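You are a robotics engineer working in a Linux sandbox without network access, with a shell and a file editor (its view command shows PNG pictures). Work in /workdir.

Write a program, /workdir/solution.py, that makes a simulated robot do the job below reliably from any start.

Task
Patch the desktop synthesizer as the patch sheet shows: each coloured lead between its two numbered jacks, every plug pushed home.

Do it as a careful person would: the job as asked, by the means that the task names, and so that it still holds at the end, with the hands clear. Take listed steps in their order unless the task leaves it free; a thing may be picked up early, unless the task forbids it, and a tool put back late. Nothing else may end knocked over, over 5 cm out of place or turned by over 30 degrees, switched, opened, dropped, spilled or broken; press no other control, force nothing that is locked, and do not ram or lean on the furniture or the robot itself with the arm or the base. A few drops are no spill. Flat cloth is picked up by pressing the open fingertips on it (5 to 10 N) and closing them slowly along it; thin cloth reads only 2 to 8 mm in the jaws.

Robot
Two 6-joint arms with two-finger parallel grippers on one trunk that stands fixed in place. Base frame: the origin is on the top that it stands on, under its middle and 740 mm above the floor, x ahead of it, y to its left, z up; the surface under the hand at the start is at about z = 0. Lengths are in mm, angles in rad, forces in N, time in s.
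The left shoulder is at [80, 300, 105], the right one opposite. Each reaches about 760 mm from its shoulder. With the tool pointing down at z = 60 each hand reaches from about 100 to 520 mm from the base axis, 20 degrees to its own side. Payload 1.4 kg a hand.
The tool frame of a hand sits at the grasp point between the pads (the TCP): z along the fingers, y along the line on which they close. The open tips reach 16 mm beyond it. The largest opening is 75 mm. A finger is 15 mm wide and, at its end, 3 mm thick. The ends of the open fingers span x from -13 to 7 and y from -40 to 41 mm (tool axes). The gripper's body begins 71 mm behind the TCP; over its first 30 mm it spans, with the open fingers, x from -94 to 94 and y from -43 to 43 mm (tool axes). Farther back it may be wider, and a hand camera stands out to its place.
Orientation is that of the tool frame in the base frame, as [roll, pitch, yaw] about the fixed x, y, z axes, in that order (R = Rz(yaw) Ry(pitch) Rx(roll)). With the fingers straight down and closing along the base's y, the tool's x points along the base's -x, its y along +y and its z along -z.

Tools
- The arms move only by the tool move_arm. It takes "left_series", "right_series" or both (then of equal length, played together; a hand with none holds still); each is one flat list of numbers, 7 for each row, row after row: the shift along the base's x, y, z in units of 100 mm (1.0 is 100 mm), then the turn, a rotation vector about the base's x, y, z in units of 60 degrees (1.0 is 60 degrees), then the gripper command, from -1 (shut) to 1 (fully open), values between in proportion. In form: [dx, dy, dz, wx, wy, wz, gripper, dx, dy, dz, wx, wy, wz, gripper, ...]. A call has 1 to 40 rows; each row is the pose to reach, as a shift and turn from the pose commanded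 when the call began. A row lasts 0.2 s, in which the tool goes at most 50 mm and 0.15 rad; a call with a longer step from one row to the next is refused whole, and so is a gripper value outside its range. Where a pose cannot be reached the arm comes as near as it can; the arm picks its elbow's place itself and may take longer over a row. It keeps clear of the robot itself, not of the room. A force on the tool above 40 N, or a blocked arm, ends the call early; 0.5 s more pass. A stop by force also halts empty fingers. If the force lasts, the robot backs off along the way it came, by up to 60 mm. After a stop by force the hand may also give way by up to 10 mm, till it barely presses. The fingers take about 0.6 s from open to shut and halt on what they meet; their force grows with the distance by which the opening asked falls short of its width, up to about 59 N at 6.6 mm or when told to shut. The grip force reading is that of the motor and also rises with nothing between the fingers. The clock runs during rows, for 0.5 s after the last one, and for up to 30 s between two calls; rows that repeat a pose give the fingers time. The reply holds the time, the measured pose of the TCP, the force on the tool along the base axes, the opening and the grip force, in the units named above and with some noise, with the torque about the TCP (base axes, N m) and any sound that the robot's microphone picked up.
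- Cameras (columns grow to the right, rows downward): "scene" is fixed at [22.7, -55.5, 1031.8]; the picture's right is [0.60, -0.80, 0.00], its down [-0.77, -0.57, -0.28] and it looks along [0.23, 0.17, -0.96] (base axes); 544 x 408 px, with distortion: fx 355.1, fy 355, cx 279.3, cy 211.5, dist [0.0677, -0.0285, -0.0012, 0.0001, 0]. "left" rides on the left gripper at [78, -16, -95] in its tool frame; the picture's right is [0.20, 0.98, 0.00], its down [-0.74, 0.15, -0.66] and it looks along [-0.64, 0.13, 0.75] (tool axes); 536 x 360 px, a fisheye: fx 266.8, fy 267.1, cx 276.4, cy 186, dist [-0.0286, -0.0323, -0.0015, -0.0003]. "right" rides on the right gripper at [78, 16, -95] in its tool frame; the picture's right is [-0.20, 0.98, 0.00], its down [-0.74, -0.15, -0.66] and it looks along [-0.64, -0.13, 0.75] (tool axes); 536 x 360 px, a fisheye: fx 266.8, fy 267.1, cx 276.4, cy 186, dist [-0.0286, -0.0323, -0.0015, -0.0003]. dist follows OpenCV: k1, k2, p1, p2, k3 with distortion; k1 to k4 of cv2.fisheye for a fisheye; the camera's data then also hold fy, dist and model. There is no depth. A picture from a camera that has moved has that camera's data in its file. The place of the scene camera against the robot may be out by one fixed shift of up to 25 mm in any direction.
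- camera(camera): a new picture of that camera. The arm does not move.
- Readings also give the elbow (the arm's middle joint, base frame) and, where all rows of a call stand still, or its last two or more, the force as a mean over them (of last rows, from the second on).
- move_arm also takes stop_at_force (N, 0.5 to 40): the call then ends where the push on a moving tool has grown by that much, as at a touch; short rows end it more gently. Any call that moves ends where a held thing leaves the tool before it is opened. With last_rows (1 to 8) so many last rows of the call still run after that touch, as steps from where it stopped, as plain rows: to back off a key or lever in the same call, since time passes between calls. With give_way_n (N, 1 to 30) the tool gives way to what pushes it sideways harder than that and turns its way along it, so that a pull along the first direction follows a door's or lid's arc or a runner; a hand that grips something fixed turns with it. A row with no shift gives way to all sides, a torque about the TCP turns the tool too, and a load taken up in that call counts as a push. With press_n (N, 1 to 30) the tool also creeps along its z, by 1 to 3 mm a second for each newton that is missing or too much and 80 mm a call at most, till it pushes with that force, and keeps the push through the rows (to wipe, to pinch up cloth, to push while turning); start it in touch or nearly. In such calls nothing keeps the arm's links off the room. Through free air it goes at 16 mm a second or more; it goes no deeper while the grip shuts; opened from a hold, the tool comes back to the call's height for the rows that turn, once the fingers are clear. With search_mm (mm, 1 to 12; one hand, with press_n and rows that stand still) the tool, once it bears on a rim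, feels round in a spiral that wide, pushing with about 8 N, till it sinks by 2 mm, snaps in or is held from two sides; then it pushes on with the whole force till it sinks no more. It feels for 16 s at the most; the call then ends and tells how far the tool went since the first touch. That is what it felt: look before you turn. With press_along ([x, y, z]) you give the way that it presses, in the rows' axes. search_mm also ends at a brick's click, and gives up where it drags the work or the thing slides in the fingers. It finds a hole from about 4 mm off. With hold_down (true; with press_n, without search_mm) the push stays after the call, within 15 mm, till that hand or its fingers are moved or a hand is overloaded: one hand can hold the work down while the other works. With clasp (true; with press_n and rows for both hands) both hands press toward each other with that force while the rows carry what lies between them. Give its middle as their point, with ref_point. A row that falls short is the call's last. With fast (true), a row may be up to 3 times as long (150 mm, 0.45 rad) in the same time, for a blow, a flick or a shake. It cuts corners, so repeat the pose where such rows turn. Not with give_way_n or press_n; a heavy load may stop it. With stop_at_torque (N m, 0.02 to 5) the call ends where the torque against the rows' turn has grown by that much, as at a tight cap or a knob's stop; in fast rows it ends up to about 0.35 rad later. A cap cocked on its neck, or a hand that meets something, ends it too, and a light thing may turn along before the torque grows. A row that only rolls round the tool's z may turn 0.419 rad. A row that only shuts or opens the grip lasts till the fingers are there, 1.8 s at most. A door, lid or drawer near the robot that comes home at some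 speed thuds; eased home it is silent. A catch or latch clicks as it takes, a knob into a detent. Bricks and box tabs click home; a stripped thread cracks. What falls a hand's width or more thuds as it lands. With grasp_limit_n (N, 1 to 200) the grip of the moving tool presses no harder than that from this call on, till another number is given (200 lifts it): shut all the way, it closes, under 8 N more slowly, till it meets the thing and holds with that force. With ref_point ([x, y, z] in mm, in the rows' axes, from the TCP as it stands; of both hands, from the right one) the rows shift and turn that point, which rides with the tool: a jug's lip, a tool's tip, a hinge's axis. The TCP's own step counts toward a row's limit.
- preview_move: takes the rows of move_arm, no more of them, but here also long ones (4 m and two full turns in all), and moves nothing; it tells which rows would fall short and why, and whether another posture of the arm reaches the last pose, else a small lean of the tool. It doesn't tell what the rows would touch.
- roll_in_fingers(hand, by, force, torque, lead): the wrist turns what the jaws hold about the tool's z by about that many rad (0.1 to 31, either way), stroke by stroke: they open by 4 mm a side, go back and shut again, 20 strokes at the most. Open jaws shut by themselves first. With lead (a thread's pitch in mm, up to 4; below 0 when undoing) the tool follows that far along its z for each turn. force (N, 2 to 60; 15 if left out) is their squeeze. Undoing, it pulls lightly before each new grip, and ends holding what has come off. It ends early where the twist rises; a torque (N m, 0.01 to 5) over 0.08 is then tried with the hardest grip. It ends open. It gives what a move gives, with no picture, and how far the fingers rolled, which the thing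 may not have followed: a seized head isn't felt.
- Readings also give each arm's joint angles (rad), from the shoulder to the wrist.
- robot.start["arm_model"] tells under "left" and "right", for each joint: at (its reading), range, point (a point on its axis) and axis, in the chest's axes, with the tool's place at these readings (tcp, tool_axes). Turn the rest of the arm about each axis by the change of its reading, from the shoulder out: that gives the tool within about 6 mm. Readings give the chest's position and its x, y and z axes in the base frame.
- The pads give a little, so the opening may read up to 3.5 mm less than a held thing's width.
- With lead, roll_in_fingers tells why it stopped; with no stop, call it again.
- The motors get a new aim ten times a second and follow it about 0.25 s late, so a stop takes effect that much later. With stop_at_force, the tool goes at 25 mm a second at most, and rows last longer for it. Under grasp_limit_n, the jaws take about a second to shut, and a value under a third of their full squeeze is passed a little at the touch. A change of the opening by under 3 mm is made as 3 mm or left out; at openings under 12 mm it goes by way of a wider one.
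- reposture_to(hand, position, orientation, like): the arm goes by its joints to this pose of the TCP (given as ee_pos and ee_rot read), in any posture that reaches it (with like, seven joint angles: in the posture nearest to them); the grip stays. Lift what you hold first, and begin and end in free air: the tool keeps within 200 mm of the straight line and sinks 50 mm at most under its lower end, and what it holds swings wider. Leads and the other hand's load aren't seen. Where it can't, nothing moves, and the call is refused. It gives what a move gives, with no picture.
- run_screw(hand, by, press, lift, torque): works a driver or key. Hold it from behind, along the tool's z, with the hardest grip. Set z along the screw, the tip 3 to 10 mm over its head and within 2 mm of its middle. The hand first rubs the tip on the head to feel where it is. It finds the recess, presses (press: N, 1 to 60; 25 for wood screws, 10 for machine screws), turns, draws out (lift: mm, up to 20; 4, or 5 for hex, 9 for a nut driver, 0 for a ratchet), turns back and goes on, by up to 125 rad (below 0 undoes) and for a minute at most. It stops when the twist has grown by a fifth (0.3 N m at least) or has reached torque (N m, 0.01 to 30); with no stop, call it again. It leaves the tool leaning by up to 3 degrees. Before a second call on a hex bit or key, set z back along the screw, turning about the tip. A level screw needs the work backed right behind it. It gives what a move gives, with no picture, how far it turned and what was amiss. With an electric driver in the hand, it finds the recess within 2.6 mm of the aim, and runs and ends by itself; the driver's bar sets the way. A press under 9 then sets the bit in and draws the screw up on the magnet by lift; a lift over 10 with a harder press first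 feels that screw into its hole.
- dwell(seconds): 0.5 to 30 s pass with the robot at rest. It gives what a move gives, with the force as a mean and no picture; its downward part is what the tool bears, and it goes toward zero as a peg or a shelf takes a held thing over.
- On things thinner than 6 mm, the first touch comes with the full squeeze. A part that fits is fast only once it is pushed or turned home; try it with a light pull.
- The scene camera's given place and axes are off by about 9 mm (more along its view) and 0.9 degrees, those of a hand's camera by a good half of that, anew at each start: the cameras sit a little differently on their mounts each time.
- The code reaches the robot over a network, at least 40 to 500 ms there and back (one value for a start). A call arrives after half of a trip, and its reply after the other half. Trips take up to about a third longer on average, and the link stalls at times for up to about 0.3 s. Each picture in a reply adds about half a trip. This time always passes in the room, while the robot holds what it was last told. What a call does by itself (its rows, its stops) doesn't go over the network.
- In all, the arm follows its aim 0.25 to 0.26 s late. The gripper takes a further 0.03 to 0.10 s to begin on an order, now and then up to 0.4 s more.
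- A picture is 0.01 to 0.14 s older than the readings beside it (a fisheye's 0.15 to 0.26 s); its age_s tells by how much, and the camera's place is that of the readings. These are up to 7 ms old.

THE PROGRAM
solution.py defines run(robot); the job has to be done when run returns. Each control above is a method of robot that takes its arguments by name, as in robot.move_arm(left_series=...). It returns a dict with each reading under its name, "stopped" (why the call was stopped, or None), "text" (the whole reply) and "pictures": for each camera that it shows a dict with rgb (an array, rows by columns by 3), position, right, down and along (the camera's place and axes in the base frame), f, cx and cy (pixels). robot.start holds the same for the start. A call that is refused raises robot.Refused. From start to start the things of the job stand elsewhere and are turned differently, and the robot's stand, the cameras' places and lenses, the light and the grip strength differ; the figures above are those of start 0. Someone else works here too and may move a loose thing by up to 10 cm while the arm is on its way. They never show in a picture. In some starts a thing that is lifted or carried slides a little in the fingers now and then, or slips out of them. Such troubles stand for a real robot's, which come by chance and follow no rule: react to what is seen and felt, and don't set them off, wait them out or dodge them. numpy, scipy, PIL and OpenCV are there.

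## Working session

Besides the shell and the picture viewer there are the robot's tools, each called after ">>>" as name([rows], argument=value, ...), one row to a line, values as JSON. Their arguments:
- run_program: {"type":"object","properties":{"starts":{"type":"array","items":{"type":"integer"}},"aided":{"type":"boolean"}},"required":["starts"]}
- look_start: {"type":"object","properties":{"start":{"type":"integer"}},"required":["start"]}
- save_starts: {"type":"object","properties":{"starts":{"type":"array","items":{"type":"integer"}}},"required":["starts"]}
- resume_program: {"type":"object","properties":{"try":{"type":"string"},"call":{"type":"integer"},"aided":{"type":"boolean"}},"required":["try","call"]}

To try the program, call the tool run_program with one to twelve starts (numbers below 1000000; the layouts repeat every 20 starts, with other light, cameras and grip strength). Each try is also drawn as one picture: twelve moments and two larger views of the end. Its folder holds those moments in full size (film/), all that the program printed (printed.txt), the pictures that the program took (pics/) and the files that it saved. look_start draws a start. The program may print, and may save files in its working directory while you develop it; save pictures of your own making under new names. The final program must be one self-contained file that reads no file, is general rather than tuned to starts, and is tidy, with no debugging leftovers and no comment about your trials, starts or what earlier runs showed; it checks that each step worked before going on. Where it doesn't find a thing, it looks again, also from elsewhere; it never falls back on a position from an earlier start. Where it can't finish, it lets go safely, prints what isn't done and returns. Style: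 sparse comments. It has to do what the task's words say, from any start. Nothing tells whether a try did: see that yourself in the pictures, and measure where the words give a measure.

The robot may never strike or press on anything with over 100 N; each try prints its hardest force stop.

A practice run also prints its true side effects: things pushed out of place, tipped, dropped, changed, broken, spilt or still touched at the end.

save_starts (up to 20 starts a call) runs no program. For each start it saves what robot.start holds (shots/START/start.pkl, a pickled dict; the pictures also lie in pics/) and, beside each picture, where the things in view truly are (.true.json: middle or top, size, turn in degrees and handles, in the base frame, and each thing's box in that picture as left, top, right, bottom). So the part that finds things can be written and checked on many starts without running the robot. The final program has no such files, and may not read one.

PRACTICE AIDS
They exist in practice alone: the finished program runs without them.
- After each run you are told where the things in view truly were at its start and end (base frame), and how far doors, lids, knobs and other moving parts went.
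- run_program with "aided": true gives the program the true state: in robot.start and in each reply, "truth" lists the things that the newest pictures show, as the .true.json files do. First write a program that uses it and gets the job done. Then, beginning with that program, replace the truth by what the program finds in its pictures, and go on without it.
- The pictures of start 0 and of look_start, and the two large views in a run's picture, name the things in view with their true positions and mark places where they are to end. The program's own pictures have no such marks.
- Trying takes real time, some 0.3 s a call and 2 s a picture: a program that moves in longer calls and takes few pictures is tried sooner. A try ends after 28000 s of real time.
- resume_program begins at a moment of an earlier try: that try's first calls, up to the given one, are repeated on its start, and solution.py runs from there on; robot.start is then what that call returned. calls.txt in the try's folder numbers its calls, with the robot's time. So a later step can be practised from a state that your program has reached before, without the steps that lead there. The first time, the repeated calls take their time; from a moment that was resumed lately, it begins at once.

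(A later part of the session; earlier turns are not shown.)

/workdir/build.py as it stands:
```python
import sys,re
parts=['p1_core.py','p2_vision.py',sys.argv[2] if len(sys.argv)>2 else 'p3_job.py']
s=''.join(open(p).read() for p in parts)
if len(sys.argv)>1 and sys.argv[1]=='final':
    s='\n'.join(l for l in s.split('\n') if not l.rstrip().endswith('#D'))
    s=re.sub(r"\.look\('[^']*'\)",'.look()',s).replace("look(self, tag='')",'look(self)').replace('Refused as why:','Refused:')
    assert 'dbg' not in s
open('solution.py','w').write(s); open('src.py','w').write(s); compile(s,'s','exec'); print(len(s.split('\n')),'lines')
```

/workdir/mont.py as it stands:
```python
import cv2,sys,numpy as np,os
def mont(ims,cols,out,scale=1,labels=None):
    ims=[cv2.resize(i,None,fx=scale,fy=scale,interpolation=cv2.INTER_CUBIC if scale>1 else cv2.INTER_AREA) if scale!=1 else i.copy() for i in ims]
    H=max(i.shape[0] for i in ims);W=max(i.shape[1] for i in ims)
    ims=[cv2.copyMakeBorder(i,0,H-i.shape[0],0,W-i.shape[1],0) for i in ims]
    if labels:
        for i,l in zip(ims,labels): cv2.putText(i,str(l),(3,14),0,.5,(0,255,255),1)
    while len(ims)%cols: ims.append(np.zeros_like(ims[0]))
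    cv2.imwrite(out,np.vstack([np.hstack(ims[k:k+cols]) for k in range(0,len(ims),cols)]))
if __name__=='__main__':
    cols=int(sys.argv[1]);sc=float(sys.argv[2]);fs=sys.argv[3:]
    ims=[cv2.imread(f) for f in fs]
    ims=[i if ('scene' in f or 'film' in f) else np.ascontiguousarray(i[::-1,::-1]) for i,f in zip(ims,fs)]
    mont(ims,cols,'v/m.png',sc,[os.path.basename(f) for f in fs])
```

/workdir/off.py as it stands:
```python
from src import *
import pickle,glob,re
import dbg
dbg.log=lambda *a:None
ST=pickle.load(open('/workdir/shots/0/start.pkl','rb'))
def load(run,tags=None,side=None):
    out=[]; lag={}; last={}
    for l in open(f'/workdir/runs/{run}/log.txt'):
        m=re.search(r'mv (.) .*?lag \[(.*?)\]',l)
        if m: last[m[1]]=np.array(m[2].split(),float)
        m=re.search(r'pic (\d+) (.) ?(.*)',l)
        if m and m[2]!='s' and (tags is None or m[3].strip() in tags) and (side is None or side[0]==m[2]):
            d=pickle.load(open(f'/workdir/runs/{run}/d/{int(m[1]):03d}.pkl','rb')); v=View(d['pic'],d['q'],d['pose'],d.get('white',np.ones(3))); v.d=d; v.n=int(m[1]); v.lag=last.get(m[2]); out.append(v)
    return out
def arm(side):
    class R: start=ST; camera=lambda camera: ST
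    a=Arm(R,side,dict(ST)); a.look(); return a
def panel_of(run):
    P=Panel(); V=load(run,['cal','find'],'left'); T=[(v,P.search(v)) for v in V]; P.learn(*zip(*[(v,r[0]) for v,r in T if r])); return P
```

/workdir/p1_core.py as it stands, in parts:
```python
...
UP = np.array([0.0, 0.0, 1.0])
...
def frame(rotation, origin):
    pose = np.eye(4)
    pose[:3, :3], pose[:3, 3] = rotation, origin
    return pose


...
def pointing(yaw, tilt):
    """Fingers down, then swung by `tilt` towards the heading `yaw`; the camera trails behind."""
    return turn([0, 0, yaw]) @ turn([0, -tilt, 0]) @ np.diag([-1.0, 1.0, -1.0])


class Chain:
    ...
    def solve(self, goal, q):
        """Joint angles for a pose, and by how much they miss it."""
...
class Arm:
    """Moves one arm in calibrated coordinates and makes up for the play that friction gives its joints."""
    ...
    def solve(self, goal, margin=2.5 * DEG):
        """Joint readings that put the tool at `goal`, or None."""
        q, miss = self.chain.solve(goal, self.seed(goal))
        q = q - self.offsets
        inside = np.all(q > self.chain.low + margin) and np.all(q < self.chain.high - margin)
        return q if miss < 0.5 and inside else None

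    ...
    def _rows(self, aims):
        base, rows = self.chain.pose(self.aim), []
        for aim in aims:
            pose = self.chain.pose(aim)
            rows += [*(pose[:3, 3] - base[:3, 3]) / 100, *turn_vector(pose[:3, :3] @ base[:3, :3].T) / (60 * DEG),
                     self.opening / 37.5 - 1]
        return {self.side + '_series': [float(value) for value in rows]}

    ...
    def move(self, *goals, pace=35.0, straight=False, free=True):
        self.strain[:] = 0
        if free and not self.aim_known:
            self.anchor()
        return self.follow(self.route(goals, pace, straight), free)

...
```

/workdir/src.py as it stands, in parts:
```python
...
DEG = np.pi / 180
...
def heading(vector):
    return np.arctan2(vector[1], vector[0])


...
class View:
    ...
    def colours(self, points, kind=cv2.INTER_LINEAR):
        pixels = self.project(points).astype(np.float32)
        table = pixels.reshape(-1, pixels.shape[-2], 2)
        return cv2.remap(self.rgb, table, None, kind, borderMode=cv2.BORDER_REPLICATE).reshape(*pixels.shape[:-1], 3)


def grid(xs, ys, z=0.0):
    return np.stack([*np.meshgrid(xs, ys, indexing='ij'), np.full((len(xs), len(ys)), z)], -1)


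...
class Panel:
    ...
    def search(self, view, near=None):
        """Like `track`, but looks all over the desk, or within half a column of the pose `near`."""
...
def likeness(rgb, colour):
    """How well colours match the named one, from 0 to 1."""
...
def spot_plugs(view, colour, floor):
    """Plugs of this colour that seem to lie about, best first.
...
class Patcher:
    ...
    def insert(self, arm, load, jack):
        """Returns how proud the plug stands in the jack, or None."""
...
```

```bash
cd /workdir && cat p2_vision.py
```

```text
class View:
    """A fisheye picture and the pose of the camera that took it."""

    def __init__(self, picture, q, pose, white):
        self.rgb, self.q, self.pose = (picture['rgb'] / white).astype(np.float32), q, pose
        self.focal = np.array([picture['f'], picture['fy']])
        self.centre = np.array([picture['cx'], picture['cy']])
        self.dist = np.array(picture['dist'])

    @property
    def eye(self):
        return self.pose[:3, 3]

    def placed(self, pose):
        view = copy.copy(self)
        view.pose = pose
        return view

    def project(self, points, pose=None):
        local = out_of(self.pose if pose is None else pose, points)
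        radius = np.hypot(local[..., 0], local[..., 1]) + 1e-9
        angle = np.minimum(np.arctan2(radius, local[..., 2]), 1.3)
        square, k = angle ** 2, self.dist
        bent = angle * (1 + square * (k[0] + square * (k[1] + square * (k[2] + square * k[3]))))
        return local[..., :2] * (bent / radius)[..., None] * self.focal + self.centre

    def sees(self, points):
        pixels, size = self.project(points), np.array(self.rgb.shape[1::-1])
        return (np.linalg.norm(pixels - self.centre, axis=-1) < 256) & np.all((pixels > 1) & (pixels < size - 2), -1)

    def colours(self, points, kind=cv2.INTER_LINEAR):
        pixels = self.project(points).astype(np.float32)
        table = pixels.reshape(-1, pixels.shape[-2], 2)
        return cv2.remap(self.rgb, table, None, kind, borderMode=cv2.BORDER_REPLICATE).reshape(*pixels.shape[:-1], 3)


def grid(xs, ys, z=0.0):
    return np.stack([*np.meshgrid(xs, ys, indexing='ij'), np.full((len(xs), len(ys)), z)], -1)


def peak(scores):
    """Place of the highest score, to a fraction of a cell, and that score (0 if it lies on the border)."""
    i, j = np.unravel_index(np.argmax(scores), scores.shape)
    if not (0 < i < scores.shape[0] - 1 and 0 < j < scores.shape[1] - 1):
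        return np.array([i, j], float), 0.0
    near = np.array([scores[i - 1:i + 2, j], scores[i, j - 1:j + 2]])
    curve = np.minimum(near[:, 0] - 2 * near[:, 1] + near[:, 2], -1e-6)
    return np.array([i, j]) + 0.5 * (near[:, 0] - near[:, 2]) / curve, scores[i, j]


def ring_patch(step):
    """A jack seen from above: a dark hole in a grey ring."""
    fine = np.arange(-11, 11.01, step / 4)
    radius = np.hypot(*np.meshgrid(fine, fine))
    patch = np.where(radius < 3.6, 0.12, np.where(radius < 8.8, 0.5, 1.0)).astype(np.float32)
    return cv2.GaussianBlur(patch, (0, 0), 3.0 / step)[::4, ::4].copy()


class Panel:
    """Finds the synthesizer's panel by its jacks and by the numbers printed in front of them."""

    STEP = 0.5
    XS, YS = np.arange(-85, 62, STEP), np.arange(-185, 185.1, STEP)

    def __init__(self):
        self.ring, self.filled = ring_patch(self.STEP), {}
        self.marks = [(place, self.ring) for place in JACKS.values()]

    def flat(self, view, pose):
        points = into(pose, grid(self.XS, self.YS))
        return view.colours(points, cv2.INTER_CUBIC).mean(-1), view.sees(points)

    def window(self, image, place, half):
        i, j = int(round((place[0] - self.XS[0]) / self.STEP)), int(round((place[1] - self.YS[0]) / self.STEP))
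        return image[i - half:i + half + 1, j - half:j + half + 1]

    def sightings(self, view, pose, reach):
        """Indices of the marks seen within `reach` of their places, and their pixels."""
        image, seen = self.flat(view, pose)
        found, pixels, cells = [], [], int(reach / self.STEP)
        for index, (place, patch) in enumerate(self.marks):
            half = len(patch) // 2
            if index + 1 in self.filled or not self.window(seen, place, half - 3).all():
                continue
            at, score = peak(cv2.matchTemplate(self.window(image, place, half + cells), patch, cv2.TM_CCOEFF_NORMED))
            if score > 0.72:
                found.append(index)
                pixels.append(view.project(into(pose, place + np.r_[(at - cells) * self.STEP, 0])))
        return np.array(found, int), np.array(pixels).reshape(-1, 2)

    def match(self, image, place, patch):
        return cv2.matchTemplate(self.window(image, place, len(patch) // 2 + 2), patch, cv2.TM_CCOEFF_NORMED).max()

    def numbers_agree(self, view, pose):
        """How many more of the numbers in view stand in their own place than in another's."""
        (image, seen), numbers, votes = self.flat(view, pose), self.marks[len(JACKS):], 0
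        for index, (place, _) in enumerate(numbers):
            scores = [self.match(image, place, patch) for _, patch in numbers]
            if max(scores) > 0.78 and self.window(seen, place, 16).all():
                votes += int(np.argmax(scores) == index) - int(max(scores) > max(scores[index] + 0.1, 0.85))
        return votes

    def places(self, indices):
        return np.array([self.marks[index][0] for index in indices]).reshape(-1, 3)

    def track(self, view, pose, slack=1.0, least=4):
        """The panel's pose as this view shows it, with the marks and pixels that bear it out, or None."""
        spread = slack * np.array([6, 6, 2.5, 0.8 * DEG, 0.8 * DEG, 1.5 * DEG])
        change, pivot = np.zeros(6), frame(np.eye(3), [0, out_of(pose, view.eye + 130 * view.pose[:3, 2])[1], 0])
        pivot[1, 3] = np.clip(pivot[1, 3], -CHEEK, CHEEK)

        def changed(six):
            return pose @ pivot @ nudge(six) @ np.linalg.inv(pivot)

        for reach in (min(12 * slack, 12), 4):
            found, pixels = self.sightings(view, changed(change), reach)
            if len(found) < least:
                return None
            places = self.places(found)

            def errors(six):
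                return np.r_[(view.project(into(changed(six), places)) - pixels).ravel() / 0.5, six / spread / 2]

            for loss in ('soft_l1', 'cauchy'):
                change = least_squares(errors, change, loss=loss, x_scale=spread).x
        good = np.linalg.norm(errors(change)[:-6].reshape(-1, 2), axis=1) < 3
        dbg.mark(view, pixels[good], pix=True); dbg.mark(view, pixels[~good], (255, 0, 0), pix=True)  #D
        dbg.log('   track', good.sum(), len(good), change[:3], np.degrees(change[3:]), float(np.median(abs(errors(change)[:-6])) / 2), 'agree', self.numbers_agree(view, changed(change)))  #D
        if good.sum() < least or self.numbers_agree(view, changed(change)) < 0:
            return None
        return changed(change), found[good], pixels[good]

    def search(self, view, near=None):
        """Like `track`, but looks all over the desk, or within half a column of the pose `near`."""
        points = grid(np.arange(120.0, 520), np.arange(-400.0, 400), PANEL_HEIGHT)
        image, seen, maps = view.colours(points).mean(-1), view.sees(points), []
        for _, patch in self.marks:
            scores = np.pad(cv2.matchTemplate(image, patch[::2, ::2].copy(), cv2.TM_CCOEFF_NORMED), len(patch) // 4)
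            maps.append(cv2.dilate(np.clip(scores - 0.55, 0, 0.25) * seen, np.ones((7, 7))))
        allowed = 1 if near is None else np.linalg.norm((points - near[:3, 3])[..., :2], axis=-1) < 24
        best, pose, result = 0, None, None
        for yaw in np.arange(-20, 21, 2) * DEG if near is None else heading(near[:3, 0]) + np.arange(-6, 7, 2) * DEG:
            for scale in (0.92, 0.96, 1.0, 1.04, 1.08):
                places = np.rint(scale * self.places(range(len(maps))) @ turn([0, 0, yaw]).T).astype(int)
                total = allowed * sum(np.roll(scores, (-x, -y), (0, 1)) for scores, (x, y, _) in zip(maps, places))
                if total.max() > best:
                    best, middle = total.max(), points.reshape(-1, 3)[np.argmax(total)]
                    pose = frame(turn([0, 0, yaw]), view.eye + (middle - view.eye) / scale)
        for _ in range(2):
            if pose is not None:
                result = self.track(view, pose, slack=4)
                pose = result and result[0]
        return result

    def learn(self, views, poses):
        """Take the printed numbers as further marks, from views of the empty panel."""
        images = []
        for view, pose in zip(views, poses):
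            image, seen = self.flat(view, pose)
            paper = cv2.blur(cv2.dilate(image, np.ones((25, 25))), (41, 41))
            distance = np.linalg.norm(into(pose, grid(self.XS, self.YS)) - view.eye, axis=-1)
            images.append((image / (paper + 1), seen * ((view.eye[2] - pose[2, 3]) / distance ** 2) ** 4))
        for place in JACKS.values():
            place = place - [19, 0, 0]
            cuts = [(self.window(weight, place, 20).min(), self.window(image, place, 20)) for image, weight in images]
            cuts = [cut for weight, cut in sorted(cuts, key=lambda pair: -pair[0])[:3] if weight > 0]
            if cuts:
                self.marks.append((place, np.median(cuts, axis=0).astype(np.float32)))


def fingertip_pixels(views, mount):
    """Where the ends of the open fingers show in the picture; they are what stays dark in all views."""
    image = np.max([view.rgb.mean(-1) for view in views], axis=0)
    pixels = []
    for tip in FINGERTIPS:
        middle, behind = views[0].project([tip, tip - [0, 0, 15]], mount)
        fine = np.arange(-32, 32, 0.25)
        table = (middle + np.stack(np.meshgrid(fine, fine), -1)).astype(np.float32)
        cut = cv2.remap(image, table, None, cv2.INTER_CUBIC)
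        dark, bright = np.percentile(cut, [4, 55])
        labels, _ = ndimage.label(cut < (dark + bright) / 2)
        finger = table[labels == 1 + np.argmax(np.bincount(labels[labels > 0] - 1, minlength=1))]
        if bright < dark + 25 or not len(finger):
            return None
        reach = finger @ unit(middle - behind)
        pixels.append(finger[reach > reach.max() - 2].mean(0))
    return np.array(pixels)


def calibrate(arm, views, sightings, guess, mount, tips=None):
    """Fit the arm's joint offsets, its camera's mount and the panel's pose to views of the panel."""
    spread = np.r_[np.full(6, 2 * DEG), np.full(3, 4.0), np.full(3, 0.5 * DEG), 100, 100, 1, 20 * DEG]

    def unpack(x):
        panel = frame(turn([0, 0, x[15]]), [guess[0, 3] + x[12], guess[1, 3] + x[13], PANEL_HEIGHT + x[14]])
        return x[:6], mount @ nudge(x[6:12]), panel

    def errors(x):
        offsets, seat, panel = unpack(x)
        misses = [view.project(into(panel, places), arm.chain.pose(view.q + offsets) @ seat) - pixels
                  for view, (places, pixels) in zip(views, sightings)]
        if tips is not None:
            misses += [views[0].project(FINGERTIPS, seat) - tips] * 6
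        return np.r_[np.concatenate(misses).ravel() / 1.5, x / spread]

    fit = least_squares(errors, np.zeros(16), loss='soft_l1', x_scale=spread)
    dbg.log('calib', arm.side, len(views), 'off', np.degrees(fit.x[:6]), 'mount', fit.x[6:9], np.degrees(fit.x[9:12]), 'panel', unpack(fit.x)[2][:3, 3], float(np.degrees(fit.x[15])), 'med px', float(1.5 * np.median(abs(fit.fun[:-16]))))  #D
    arm.offsets, arm.mount, arm.panel = unpack(fit.x)
    for view in views:
        view.pose = arm.pose_at(view.q) @ arm.mount
    return 1.5 * np.median(np.abs(fit.fun[:-16]))


def likeness(rgb, colour):
    """How well colours match the named one, from 0 to 1."""
    top, span = rgb.max(-1), np.ptp(rgb, axis=-1)
    saturation = span / (top + 8)
    if colour == 'white':
        return np.clip((0.3 - saturation) / 0.12, 0, 1) * np.clip((top - 50) / 40, 0, 1)
    red, green, blue = np.moveaxis(rgb, -1, 0)
    hue = np.arctan2(np.sqrt(3) * (green - blue), 2 * red - green - blue) / DEG
    warm = HUES[colour] < 60
    off = np.abs((hue - HUES[colour] + 180) % 360 - 180) / (9 if warm else 22)
    return np.clip(2 - off, 0, 1) * np.clip((saturation - (0.47 if warm else 0.25)) / 0.15, 0, 1)


def read_sheet(view, panel):
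    """The patch drawn on the sheet that leans behind the synthesizer, as {colour: jacks}, or None."""
    plane = panel @ frame(turn([0, -70 * DEG, 0]), [BACK + 106, 0, -45])
    points = into(plane, grid(np.arange(20.0, 330), np.arange(-300.0, 300)))
    image = view.colours(points, cv2.INTER_CUBIC)
    radius = np.hypot(*np.meshgrid(np.arange(-10, 11), np.arange(-10, 11)))
    dots = [cv2.GaussianBlur(1 - np.float32(dark), (0, 0), 1.2) for dark in (radius < 7.5, abs(radius - 6.5) < 1)]
    scores = np.pad(np.max([cv2.matchTemplate(image.min(-1), dot, cv2.TM_CCOEFF_NORMED) for dot in dots], 0), 10)
    scores *= view.sees(points)
    wide, layout, best = ndimage.maximum_filter(np.clip(scores, 0, 0.75), 5), np.array(list(JACKS.values())), 0
    for lean in np.arange(-4, 5, 2) * DEG:
        for across in np.arange(0.76, 1.05, 0.02):
            for along in across * np.array([0.9, 1.0, 1.1]):
                places = np.rint((layout * [along, across, 0]) @ turn([0, 0, lean]).T).astype(int)[:, :2]
                total = sum(np.roll(wide, (-x, -y), (0, 1)) for x, y in places)[45:-45, 175:-175]
                if total.max() > best:
                    best, cells = total.max(), places + np.unravel_index(np.argmax(total), total.shape) + [45, 175]
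    patch = {}
    for jack, (i, j) in zip(JACKS, cells):
        (di, dj), score = peak(scores[i - 6:i + 7, j - 6:j + 7])
        i, j = int(round(i - 6 + di)), int(round(j - 6 + dj))
        fill = image[i - 2:i + 3, j - 2:j + 3].mean((0, 1))
        paper = np.percentile(image[i - 16:i + 17, j - 16:j + 17], 80, axis=(0, 1))
        fill = 200 * fill / paper
        names = {colour: likeness(fill, colour) for colour in HUES} | {'white': fill.min() > 165}
        dbg.mark(view, points[i, j]); dbg.log('   dot', jack, float(score), fill, max(names, key=names.get), float(max(names.values())))  #D
        if score < 0.45:
            return None
        if max(names.values()) > 0.3:
            patch.setdefault(max(names, key=names.get), []).append(jack)
    return patch if patch and all(len(jacks) == 2 for jacks in patch.values()) else None


class Plug:
    """A plug's pose: the middle of the barrel's front face and the direction of the pin."""

    def __init__(self, front, axis, score=0.0):
        self.front, self.axis, self.score = np.asarray(front, float), np.asarray(axis, float), score

    @property
    def middle(self):
        return self.at(-BARREL / 2)

    def at(self, distance):
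        return self.front + np.multiply.outer(distance, self.axis)

    def moved(self, pose):
        return Plug(into(pose, self.front), pose[:3, :3] @ self.axis, self.score)


def outline_pieces(flanks):
    """Stretches of a plug's outline: weight, places along the axis, radius, angles round it, end it belongs to."""
    ones = np.ones(4)
    pieces = [(1.0, -BARREL * ones, BARREL_RADIUS, np.linspace(50, 130, 4) * DEG, -1),
              (1.0, PIN * ones, 2.2, np.linspace(50, 130, 4) * DEG, 1)]
    for side in (0, np.pi):
        pieces += [(1.0, np.linspace(-11, -1.5, 4), BARREL_RADIUS, side * ones, 0),
                   (0.8, 0 * ones, BARREL_RADIUS, np.abs(side - np.linspace(25, 55, 4) * DEG), 1),
                   (0.5, np.linspace(7, 16, 4), PIN_RADIUS, side * ones, 0),
                   (0.5, np.linspace(18, 27, 4), PIN_RADIUS, side * ones, 0)]
        if flanks:
            pieces += [(1.0, np.linspace(-30, -15, 4), BARREL_RADIUS, side * ones, 0)]
    return [np.array(column) for column in zip(*pieces)]


LYING, HELD = outline_pieces(True), outline_pieces(False)


def plug_evidence(view, fronts, axes, colour, outline, blur):
    """For each pose, how sharply the picture shows a plug there, and how much of one (0 to 1)."""
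    weights, along, radii, angles, ends = outline
    fronts, axes, ends = fronts[:, None], axes[:, None], ends[:, None, None]
    ray = fronts - view.eye
    across = unit(np.cross(axes, ray))
    spine = fronts[:, None] + along[..., None] * axes[:, None]
    facing = np.sign(np.sum((spine - view.eye) * axes[:, None], -1, keepdims=True))
    bulge = -facing * ends * np.cross(across, axes)[:, None]
    radial = np.cos(angles)[..., None] * across[:, None] + np.sin(angles)[..., None] * bulge
    points = spine + radii[:, None, None] * radial
    step = np.where(ends == 0, radial, 1.3 * ends * axes[:, None])
    step = step * blur / view.focal[0] * np.linalg.norm(ray, axis=-1)[:, None, None]
    contrast = np.linalg.norm((view.colours(points - step) - view.colours(points + step)).mean(2), axis=-1)
    spots = fronts + np.array([-3, -6, -9, -12] if outline is HELD else [-4, -12, -20, -28])[:, None] * axes
    paint = view.colours(np.concatenate([spots + 4 * across, spots - 4 * across], 1))
    sleeve = view.colours(fronts - (BARREL + np.array([4.0, 5.5, 7.0]))[:, None] * axes).max(-1).min(1)
    pin = likeness(view.colours(fronts + np.linspace(8, 26, 4)[:, None] * axes), colour).mean(1)
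    bright = paint.max(-1).mean(1) + 20
    marks = likeness(paint, colour).mean(1)
    if outline is not HELD:
        marks *= 0.3 + 0.7 * np.clip(1.6 - 2.6 * sleeve / bright, 0, 1)
    if outline is LYING and colour != 'white':
        marks *= 1 - 0.7 * pin
    if len(fronts) == 1: dbg.mark(view, points, (0, 255, 0))  #D
    sharpness = np.log1p(contrast / 12) @ weights / weights.sum()
    whole = np.clip(contrast / (0.2 * bright[:, None]), 0, 1) @ weights / weights.sum()
    return sharpness * (0.6 + 0.4 * marks), whole ** 2 * marks


def plug_scores(views, fronts, axes, colour, outline, blur):
    sharpness, trust = np.mean([plug_evidence(view, fronts, axes, colour, outline, blur) for view in views], 0)
    return sharpness + trust, trust


def rested(eye, middles, axes, floor):
    """The middles of barrels, moved along their lines of sight till the plugs rest on the height `floor`."""
    on_tip = PIN_RADIUS - (BARREL / 2 + PIN - PIN_RADIUS) * axes[:, 2]
    heights = floor + np.maximum(on_tip, BARREL_RADIUS + BARREL / 2 * np.abs(axes[:, 2]))
    return eye + (middles - eye) * ((heights - eye[2]) / (middles[:, 2] - eye[2]))[:, None]


def fit_plug(views, guess, sideways, spread, colour, outline=LYING, floor=None):
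    """The plug pose near `guess` that the views show best, resting on the height `floor` if that is given.

    `spread` is the doubt in it: along the axis, along `sideways`, across both, then in turns about those two.
    """
    sideways = unit(sideways - (sideways @ guess.axis) * guess.axis)
    basis = np.array([guess.axis, sideways, np.cross(guess.axis, sideways)])
    random, mean, scatter = np.random.default_rng(0), np.zeros(5), np.eye(5)

    def judge(samples, blur):
        changes = samples * spread
        axes = unit(guess.axis + np.tan(changes[:, 3:4] * DEG) * -basis[2] + np.tan(changes[:, 4:5] * DEG) * basis[1])
        middles = guess.middle + changes[:, :3] @ basis
        if floor is not None:
            middles = rested(views[0].eye, middles, axes, floor + changes[:, 2] / 3)
        fronts = middles + BARREL / 2 * axes
        return fronts, axes, *plug_scores(views, fronts, axes, colour, outline, blur)

    for count, blur in ((900, 3.5), (400, 3), (300, 2.5), (250, 2), (200, 1.6), (200, 1.3), (200, 1.2), (200, 1.2)):
        samples = random.multivariate_normal(mean, scatter, count).clip(-3.5, 3.5)
        merit = judge(samples, blur)[2] - 0.012 * np.sum(samples ** 2, 1)
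        elite = samples[np.argsort(-merit)[:25]]
        mean, scatter = elite[:12].mean(0), 1.5 * np.cov(elite.T) + 0.1 * scatter
    fronts, axes, _, trust = judge(mean[None], 1.5)
    return Plug(fronts[0], axes[0], trust[0])


def spot_plugs(view, colour, floor):
    """Plugs of this colour that seem to lie about, best first.

    `floor` gives the height at which lines of sight through some points end, or NaN where they are of no use.
    """
    middle = np.r_[(view.eye + 90 * view.pose[:3, 2])[:2], 15]
    steps = np.arange(-260.0, 260)
    points = middle + grid(steps, steps)
    heights = floor(points)
    image = view.colours(points)
    mask = (likeness(image, colour) > 0.5) & view.sees(points) & np.isfinite(heights)
    if colour == 'white':
        grey = cv2.blur(image.mean(-1), (3, 3))
        mask &= grey > 1.25 * cv2.morphologyEx(grey, cv2.MORPH_OPEN, np.ones((25, 25)))
    radius = cv2.distanceTransform(mask.astype(np.uint8), cv2.DIST_L2, 5)
    spots = (radius > 4) & (radius < 15) & (radius > ndimage.maximum_filter(radius, 9) - 0.3)
    centres = []
    for index in np.argsort(np.abs(radius[spots] - 8)):
        point = points[spots][index]
        if len(centres) < 20 and all(np.linalg.norm(point - other) > 11 for other, _ in centres):
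            centres.append((point, heights[spots][index]))
    yaws, dips, shifts = (part.ravel() for part in np.meshgrid(
        np.arange(0, 360, 10) * DEG, [0, 0.25, 0.7], [-9, -4.5, 0, 4.5, 9]))
    axes = unit(np.stack([np.cos(yaws), np.sin(yaws), -dips], -1))
    roughs = []
    for point, height in centres:
        fronts = rested(view.eye, point[None], axes, height) + (BARREL / 2 + shifts)[:, None] * axes
        scores = plug_scores([view], fronts, axes, colour, LYING, 3.5)[0] - 0.3 * dips
        roughs.append((Plug(fronts[scores.argmax()], axes[scores.argmax()], scores.max()), height))
    plugs = []
    for rough, height in sorted(roughs, key=lambda pair: -pair[0].score):
        if len(plugs) < 4 and all(np.linalg.norm(view.project(rough.middle) - view.project(plug.middle)) > 14
                                  for plug in plugs):
            plugs.append(fit_plug([view], rough, np.cross(UP, rough.axis), [3, 3, 6, 6, 6], colour, floor=height))
    return sorted(plugs, key=lambda plug: -plug.score)


def standing_height(view, panel, jack, colour):
    """How far proud a plug of this colour seems to stand in the jack, or None.  Leaning away adds to that."""
    hole, normal = into(panel, JACKS[jack]), panel[:3, 2]
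    across = unit(np.cross(normal, hole - view.eye))
    front, steps = np.cross(normal, across), np.arange(-18, 56, 0.5)
    sides = np.array([-4, -2, 0, 2, 4.0])[:, None]
    starts, best, height = np.arange(24, len(steps) - 24), 0.55, None
    for lean in np.arange(-12, 13, 2) * DEG:
        spine = hole + steps[:, None, None] * (normal + lean * across)
        if colour == 'white':
            # The barrel hardly shows against the panel, but the black sleeve on top of it does.
            spine = spine + BARREL * (normal + lean * across)
            light = np.log(view.colours(spine + sides / 2 * across + 4 * front).max(-1).mean(1) + 4)
            scores = [(np.percentile(light[i - 22:i - 2], 20) - light[i + 2:i + 10].max()) / 1.8 for i in starts]
        else:
            paint = likeness(view.colours(spine + sides * across + np.sqrt(BARREL_RADIUS ** 2 - sides ** 2) * front), colour)
            scores = [paint[i:i + 12].mean() - paint[i - 8:i].mean() for i in starts]
        if max(scores) > best:
            best, height = max(scores), steps[starts[np.argmax(scores)]]
    dbg.log('   standing', height, float(best))  #D
    return height


def paper_tint(views, panel):
    """The colour cast of a camera, from the panel's face."""
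    points = into(panel, grid(np.arange(-55.0, 50, 2), np.arange(-165.0, 165, 2)))
    colours = np.concatenate([view.colours(points)[view.sees(points)] for view in views])
    colours = colours[(colours.max(1) < 250) & (colours.max(1) > 0.6 * np.median(colours.max(1)))]
    return np.median(colours / colours.mean(1, keepdims=True), axis=0)
```

```bash
cd /workdir && cat > /tmp/sv.py <<'EOF'
import sys,pickle,cv2,numpy as np
sys.path.insert(0,'/workdir')
from mont import mont
ims=[];lab=[]
for a in sys.argv[3:]:
    st,i=a.split(':'); d=pickle.load(open(f'/workdir/runs/{sys.argv[1]}_start{st}/d/{int(i):03d}.pkl','rb'))
    im=d['pic']['rgb'][:,:,::-1]; im=cv2.resize(im[70:310,150:440],None,fx=float(sys.argv[2]),fy=float(sys.argv[2]),interpolation=cv2.INTER_CUBIC); ims.append(im); lab.append(a+d['tag'])
mont(ims,3,'/workdir/v/m.png',1,lab)
EOF
grep -h -E 'pic [0-9]+ s ' runs/019_start{24,25,30}/log.txt | awk '{printf "%s:%s ", $3,$5} END{print ""}'; grep -l preview *.py; python /tmp/sv.py 019 1.9 24:104 25:94 30:81 21:145 25:159 25:179
```

```text
34:red 54:orange 79:green 104:setback 107:setback 115:setback 116:purple 136:white 165:setback 194:setback 200:setback 35:red 55:orange 94:setback 100:setback 104:setback 108:setback 112:setback 113:purple 134:white 159:green 179:blue 196:setback 197:yellow 34:red 60:orange 81:purple 111:setback 113:setback 117:setback 118:white 143:setback 149:setback 155:setback 
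```

View /workdir/v/m.png

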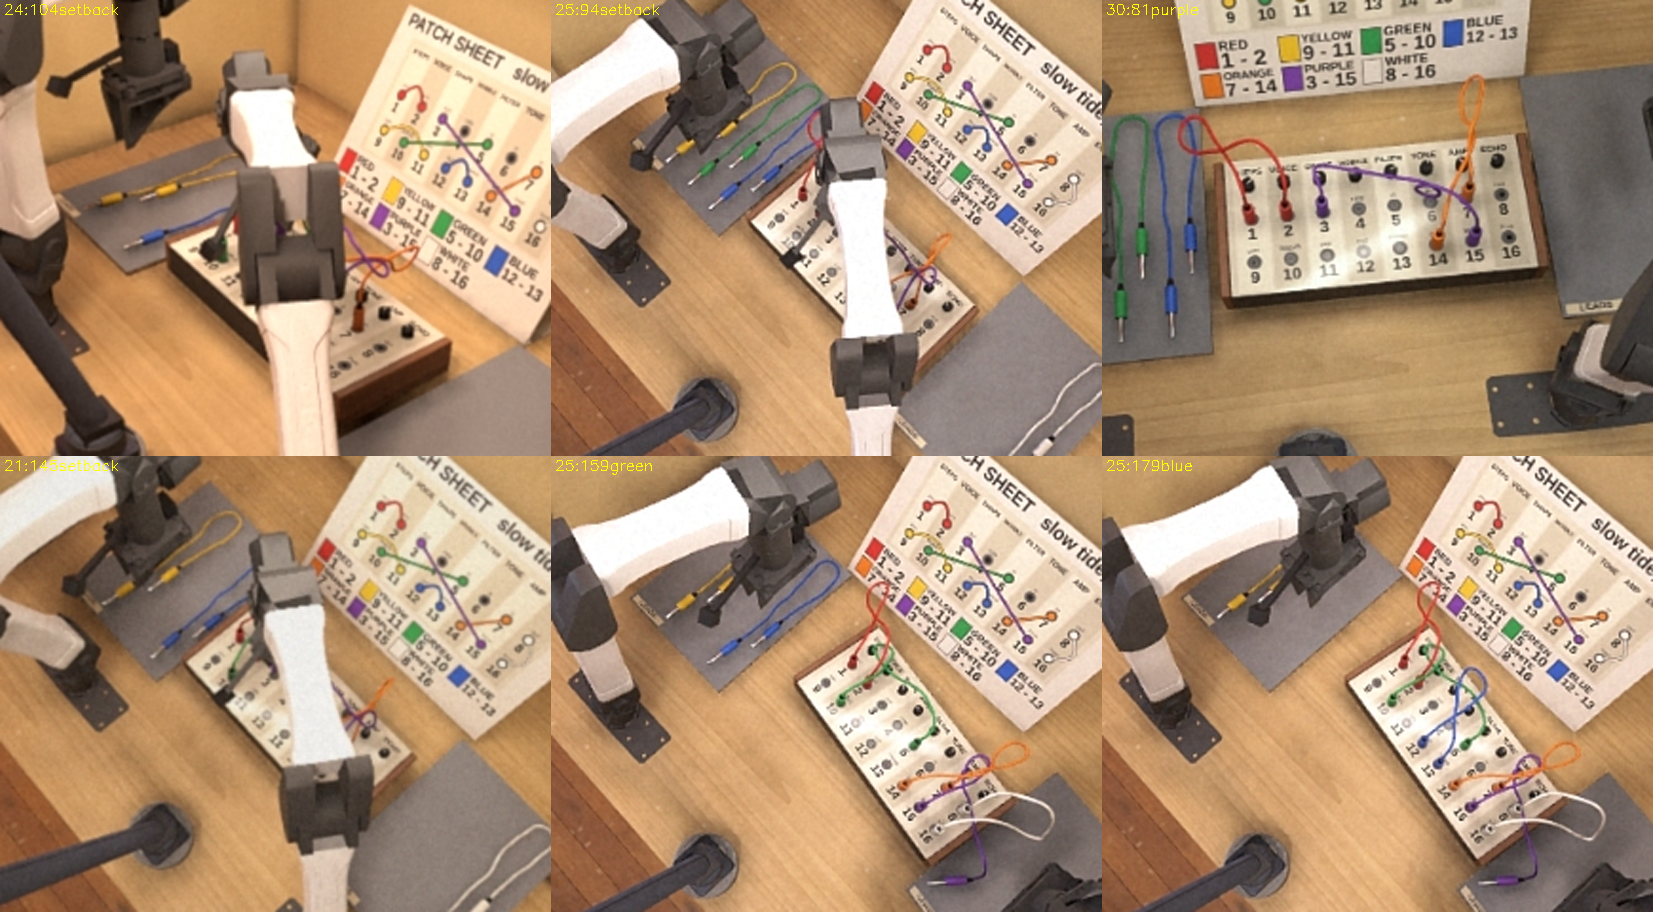

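```bash
cd /workdir && cat > /tmp/y.py <<'EOF'
import sys; sys.path.insert(0,'/workdir')
from off import *
import src
class R: start=ST; camera=lambda camera: ST
P=Patcher(R); a=P.arms[0]
for v in load('019_start25',['seek']):
    if v.n not in (189,190,191): continue
    a.panel=v.d['panel']
    def floor(points): return np.full(points.shape[:-1],8.0)
    T=[x for x in v.d['truth'] if x[0]=='yellow']; print(v.n,T,v.d['white'])
    c=np.array([316,284,15.]); 
    for p in spot_plugs(v,'yellow',floor): print('  ',p.middle,heading(-p.axis)/DEG,p.score)
    pts=c+grid(np.arange(-40,41,1.),np.arange(-40,41,1.)); im=v.colours(pts); m=likeness(im,'yellow')
    cv2.imwrite(f'/workdir/v/y{v.n}.png',cv2.resize(np.hstack([im[:,:,::-1],np.dstack([m*255]*3)]),None,fx=4,fy=4))
    r,g,b=im.reshape(-1,3).T; hue=np.degrees(np.arctan2(np.sqrt(3)*(g-b),2*r-g-b)); s=np.ptp(im,axis=-1).ravel()/(im.max(-1).ravel()+8); print('  hue',np.percentile(hue[s>.6],[10,50,90]))
cv2.imwrite('/workdir/v/m.png',np.vstack([cv2.imread(f'/workdir/v/y{n}.png') for n in (189,190)]))
EOF
python /tmp/y.py; grep -l preview runs/*/calls.txt | head -3
```

```text
189 [('yellow', [316.0, 284.0, 15.0], 88, 31.0), ('yellow', [339.0, 85.0, 56.0], 1, 73.0)] [1.2 1.  0.8]
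   [341.6  56.   20.3] -58.40355631487015 0.739508207086915
   [416.5 -25.6  15.4] -61.393825668354516 0.5242584819237237
  hue [48.6 51.9 56.2]
190 [('yellow', [316.0, 284.0, 15.0], 88, 31.0), ('yellow', [339.0, 85.0, 56.0], 1, 73.0)] [1.2 1.  0.8]
   [410.2 126.8  17. ] -28.119214944500712 0.23289648774049018
  hue [46.9 53.3 58.4]
191 [('yellow', [316.0, 284.0, 15.0], 88, 31.0), ('yellow', [339.0, 85.0, 56.0], 1, 73.0)] [1.2 1.  0.8]
   [346.2  77.8  20.9] -12.754102524452872 0.9860199317336082
   [475.7 150.8  14.4] -134.60420160993132 0.1333818321681239
  hue [47.9 50.6 54.6][ WARN:0@0.803] global loadsave.cpp:1063 imwrite_ Unsupported depth image for selected encoder is fallbacked to CV_8U.
```

View /workdir/v/m.png

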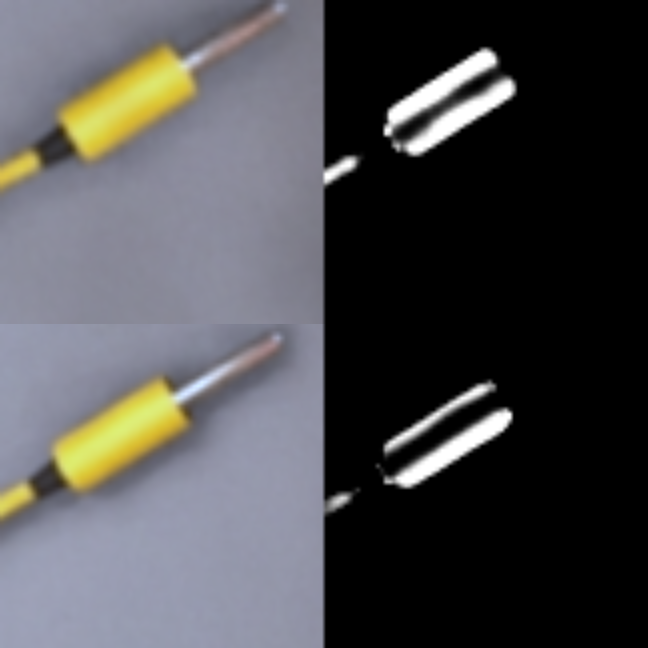

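```bash
cd /workdir && cat > dips.py <<'EOF'
import sys,pickle,glob,re,numpy as np,collections
R=collections.defaultdict(list)
for rd in sorted(glob.glob(f'runs/{sys.argv[1]}_start*')):
    P=None
    for l in open(rd+'/log.txt'):
        if m:=re.search(r'pic (\d+) . (\S+)',l):
            pic=int(m[1])
            if m[2]=='held' and P and t is not None:
                d=pickle.load(open(f'{rd}/d/{pic:03d}.pkl','rb')); T=[x for x in d['truth'] if x[0]==P[1]]
                if T: x=min(T,key=lambda x:np.linalg.norm(np.array(x[1])-d['tool'][:3,3])); R[P[1]+P[2]][-1]+=f'>{90-x[2]}'
        if m:=re.search(r'PICK (\S+) (\d+) \[(.*?)\] (\S+) (\S+)',l): P=m
        if m:=re.search(r'near \[(.*?)\] (\S+) (\S+)',l):
            d=pickle.load(open(f'{rd}/d/{pic:03d}.pkl','rb')); T=[x for x in d['truth'] if x[0]==P[1]]; t=None; c=np.array(m[1].split(),float)
            if T:
                x=min(T,key=lambda x:np.linalg.norm(np.array(x[1])-c))
                if np.linalg.norm(np.array(x[1])-c)<25: t=90-x[2]
            R[P[1]+P[2]].append(f'{P[5]},{m[3]}|{t}')
for k,v in R.items(): print(k,' '.join(v))
EOF
python dips.py 019 | sed 's/|None//g' | cut -c1-330
```

```text
red1 0,3|0>0 -1,2|0>-1 -2,1|0>0 0,4|0>4 -1,3|0>4 -1,1|0>-1 -3,2|0>0 -3,0|0>0 0,2|0>0 0,-5|-4>-4 0,-2|0>-2 -4,2|0>0 -3,3|0>-1 -3,0|0>0
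red2 4,9|11>10 2,10|11>10 4,10|10>10 5,7|8>6 7,12|12>10 8,11|11>10 -3,-6|5>11 7,12|11>10 3,3|6>5 6,10|10>10 1,7|10>10 7,11|11>10
orange7 -1,3|0>0 -3,1|0>0 0,2|0>0 -2,0|0>-1 0,7|0>0 -3,0|0>0 -2,-2|0>-1 0,5|0>0 0,3|0>0 1,-3|0>5 0,5|0>0 0,0|0>0
orange14 -10,-6|13>11 -1,0|13>11 0,12|15>14 -1,2|13>10 3,9|13>13 24,19|18>17 0,4|8>6 4,13|15>15 -8,-5|13 17,21|20 16,20|20>19 22,12|8>7 3,13|14>13 26,22|12>13 2,2|11 3,3|12>11 26,17|12>11 1,6|8>6
green10 -9,-1|0>0 0,5|0>0 -8,-2|0>1 0,4|0>6 -4,0|0>-1 0,5|0>0 1,6|0>5 1,5|0>0 0,1|0>0 0,3|0>1
green5 1,4|8>8 11,13|19>16 0,4|8>11 19,25 8,8|8>8 8,8|8>8 7,9|14>11 9,7|9>8 37,35 3,4|-2>-17 -1,-1|0>-17 -2,3|5>-19 15,9|8>8 14,9|8>8 -3,2|0>-22 -2,1|0>-20 1,7|8>7 -5,0|0>-20 -9,-3|0>-23 5,6|8>8 9,8 4,9|8>8
purple15 0,1 -2,3 0,4 -1,1 0,8 -1,1 0,0 1,-2 -1,2 1,3
purple3 3,11 -5,2 9,6 10,9 0,3 9,6 1,0|8>8 11,9 -1,3 0,0 8,3 10,8 5,4|12>16 13,12|38 10,9 2,0 0,2 10,7 9,11 12,8 8,5 0,0 0,0 10,4 6,10 -1,2|0>-20 16,8|0>-42 2,3|0>-42 7,8 11,8 -4,0 0,2 1,0 12,10 0,2 9,3 0,0 7,4
white8 1,3 0,4 4,6 7,7 1,3 3,1
white16 8,9 18,12 10,10 8,7 3,6 6,10 0,0
blue12 0,2|0>-1 8,11|8>6 0,-3|1>-1 0,1|0>-1
blue13 1,17|37>24
yellow9 0,1|0>-1
```

```bash
cd /workdir && cp p1_core.py old_p1_019.py && cp p2_vision.py old_p2_019.py && cp p3_job.py old_p3_019.py && cat > x3.py <<'EOF'
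import time
def run(robot):
    arm = Arm(robot, 'right', dict(robot.start))
    arm.move(frame(pointing(0, 0), [300, -300, 120]))
    hole = np.array([243, -247, 50.])
    def pv(poses):
        qs = [arm.solve(p) for p in poses]
        if any(q is None for q in qs): return 'noik'
        r = robot.preview_move(**arm._rows(qs))
        return r
    r = pv([frame(pointing(0, 20 * DEG), hole + 60 * UP), frame(pointing(0, 20 * DEG), hole + 30 * UP)])
    print({k: v for k, v in r.items() if k != 'pictures'})
    r = pv([frame(pointing(8 * DEG, 20 * DEG), hole + 60 * UP), frame(pointing(8 * DEG, 44 * DEG), hole + [25, 0, 40]), frame(pointing(8 * DEG, 44 * DEG), hole + [0, 0, 15])])
    print(r['text'])
    for hole in ([243, -247, 50.], [243, -147, 50.], [243, -21, 50.], [243, 60, 50.]):
        out = ''
        for yaw in (-45, -25, 0, 20):
            for tilt in (20, 32, 44):
                r = pv([frame(pointing(yaw * DEG, tilt * DEG), hole + 70 * UP), frame(pointing(yaw * DEG, tilt * DEG), hole + 15 * UP)])
                out += 'i' if r == 'noik' else 'X' if 'body' in r['text'] else 'x' if 'short by' in r['text'] else '.'
            out += ' '
        print(hole, out)
    print(robot.dwell(seconds=0.5)['t'])
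EOF
python build.py dev x3.py
```

```text
775 lines
```

>>> run_program(starts=[10])

```text
start 10: the program ran to its end; ended at 8 s after 46 calls; force stops 0; side effects: none; picture: runs/020_start10/film.png
truly, at the start (base frame, mm): red patch lead middle [374.0, 315.0, 11.0]; red patch plug middle [210.0, 325.0, 15.0], turned 90.0 degrees; red patch plug middle [285.0, 299.0, 15.0], turned 90.0 degrees; yellow patch lead middle [374.0, 257.0, 11.0]; yellow patch plug middle [210.0, 267.0, 15.0], turned 90.0 degrees; yellow patch plug middle [285.0, 241.0, 15.0], turned 90.0 degrees; green patch lead middle [374.0, 199.0, 11.0]; green patch plug middle [210.0, 209.0, 15.0], turned 90.0 degrees; green patch plug middle [285.0, 183.0, 15.0], turned 90.0 degrees; blue patch lead middle [374.0, 141.0, 11.0]; blue patch plug middle [210.0, 151.0, 15.0], turned 90.0 degrees; blue patch plug middle [285.0, 125.0, 15.0], turned 90.0 degrees; orange patch lead middle [374.0, -345.0, 11.0]; orange patch plug middle [210.0, -335.0, 15.0], turned 90.0 degrees; orange patch plug middle [285.0, -361.0, 15.0], turned 90.0 degrees; purple patch lead middle [374.0, -415.0, 11.0]
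truly, at the end (base frame, mm): red patch lead middle [374.0, 315.0, 11.0]; red patch plug middle [210.0, 325.0, 15.0], turned 90.0 degrees; red patch plug middle [285.0, 299.0, 15.0], turned 90.0 degrees; yellow patch lead middle [374.0, 257.0, 11.0]; yellow patch plug middle [210.0, 267.0, 15.0], turned 90.0 degrees; yellow patch plug middle [285.0, 241.0, 15.0], turned 90.0 degrees; green patch lead middle [374.0, 199.0, 11.0]; green patch plug middle [210.0, 209.0, 15.0], turned 90.0 degrees; green patch plug middle [285.0, 183.0, 15.0], turned 90.0 degrees; blue patch lead middle [374.0, 141.0, 11.0]; blue patch plug middle [210.0, 151.0, 15.0], turned 90.0 degrees; blue patch plug middle [285.0, 125.0, 15.0], turned 90.0 degrees; orange patch lead middle [374.0, -345.0, 11.0]; orange patch plug middle [210.0, -335.0, 15.0], turned 90.0 degrees; orange patch plug middle [285.0, -361.0, 15.0], turned 90.0 degrees; purple patch lead middle [374.0, -415.0, 11.0]
{'stopped': None, 'text': 'every row is in reach', 'every row is in reach': ''}
right hand would fall short: row 3 (row 3: the arm would meet the robot's body; short by 33.0 mm and 0.0 rad; no clear posture reaches the last pose from here; it does with the tool turned by [-0.192, -0.035, -0.175] rad about the base axes)
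[243, -247, 50.0] ... ... ... XXX 
[243, -147, 50.0] ... ... ... ... 
[243, -21, 50.0] .ii ... ... ... 
[243, 60, 50.0] iii .ii ... ... 
7.4
```

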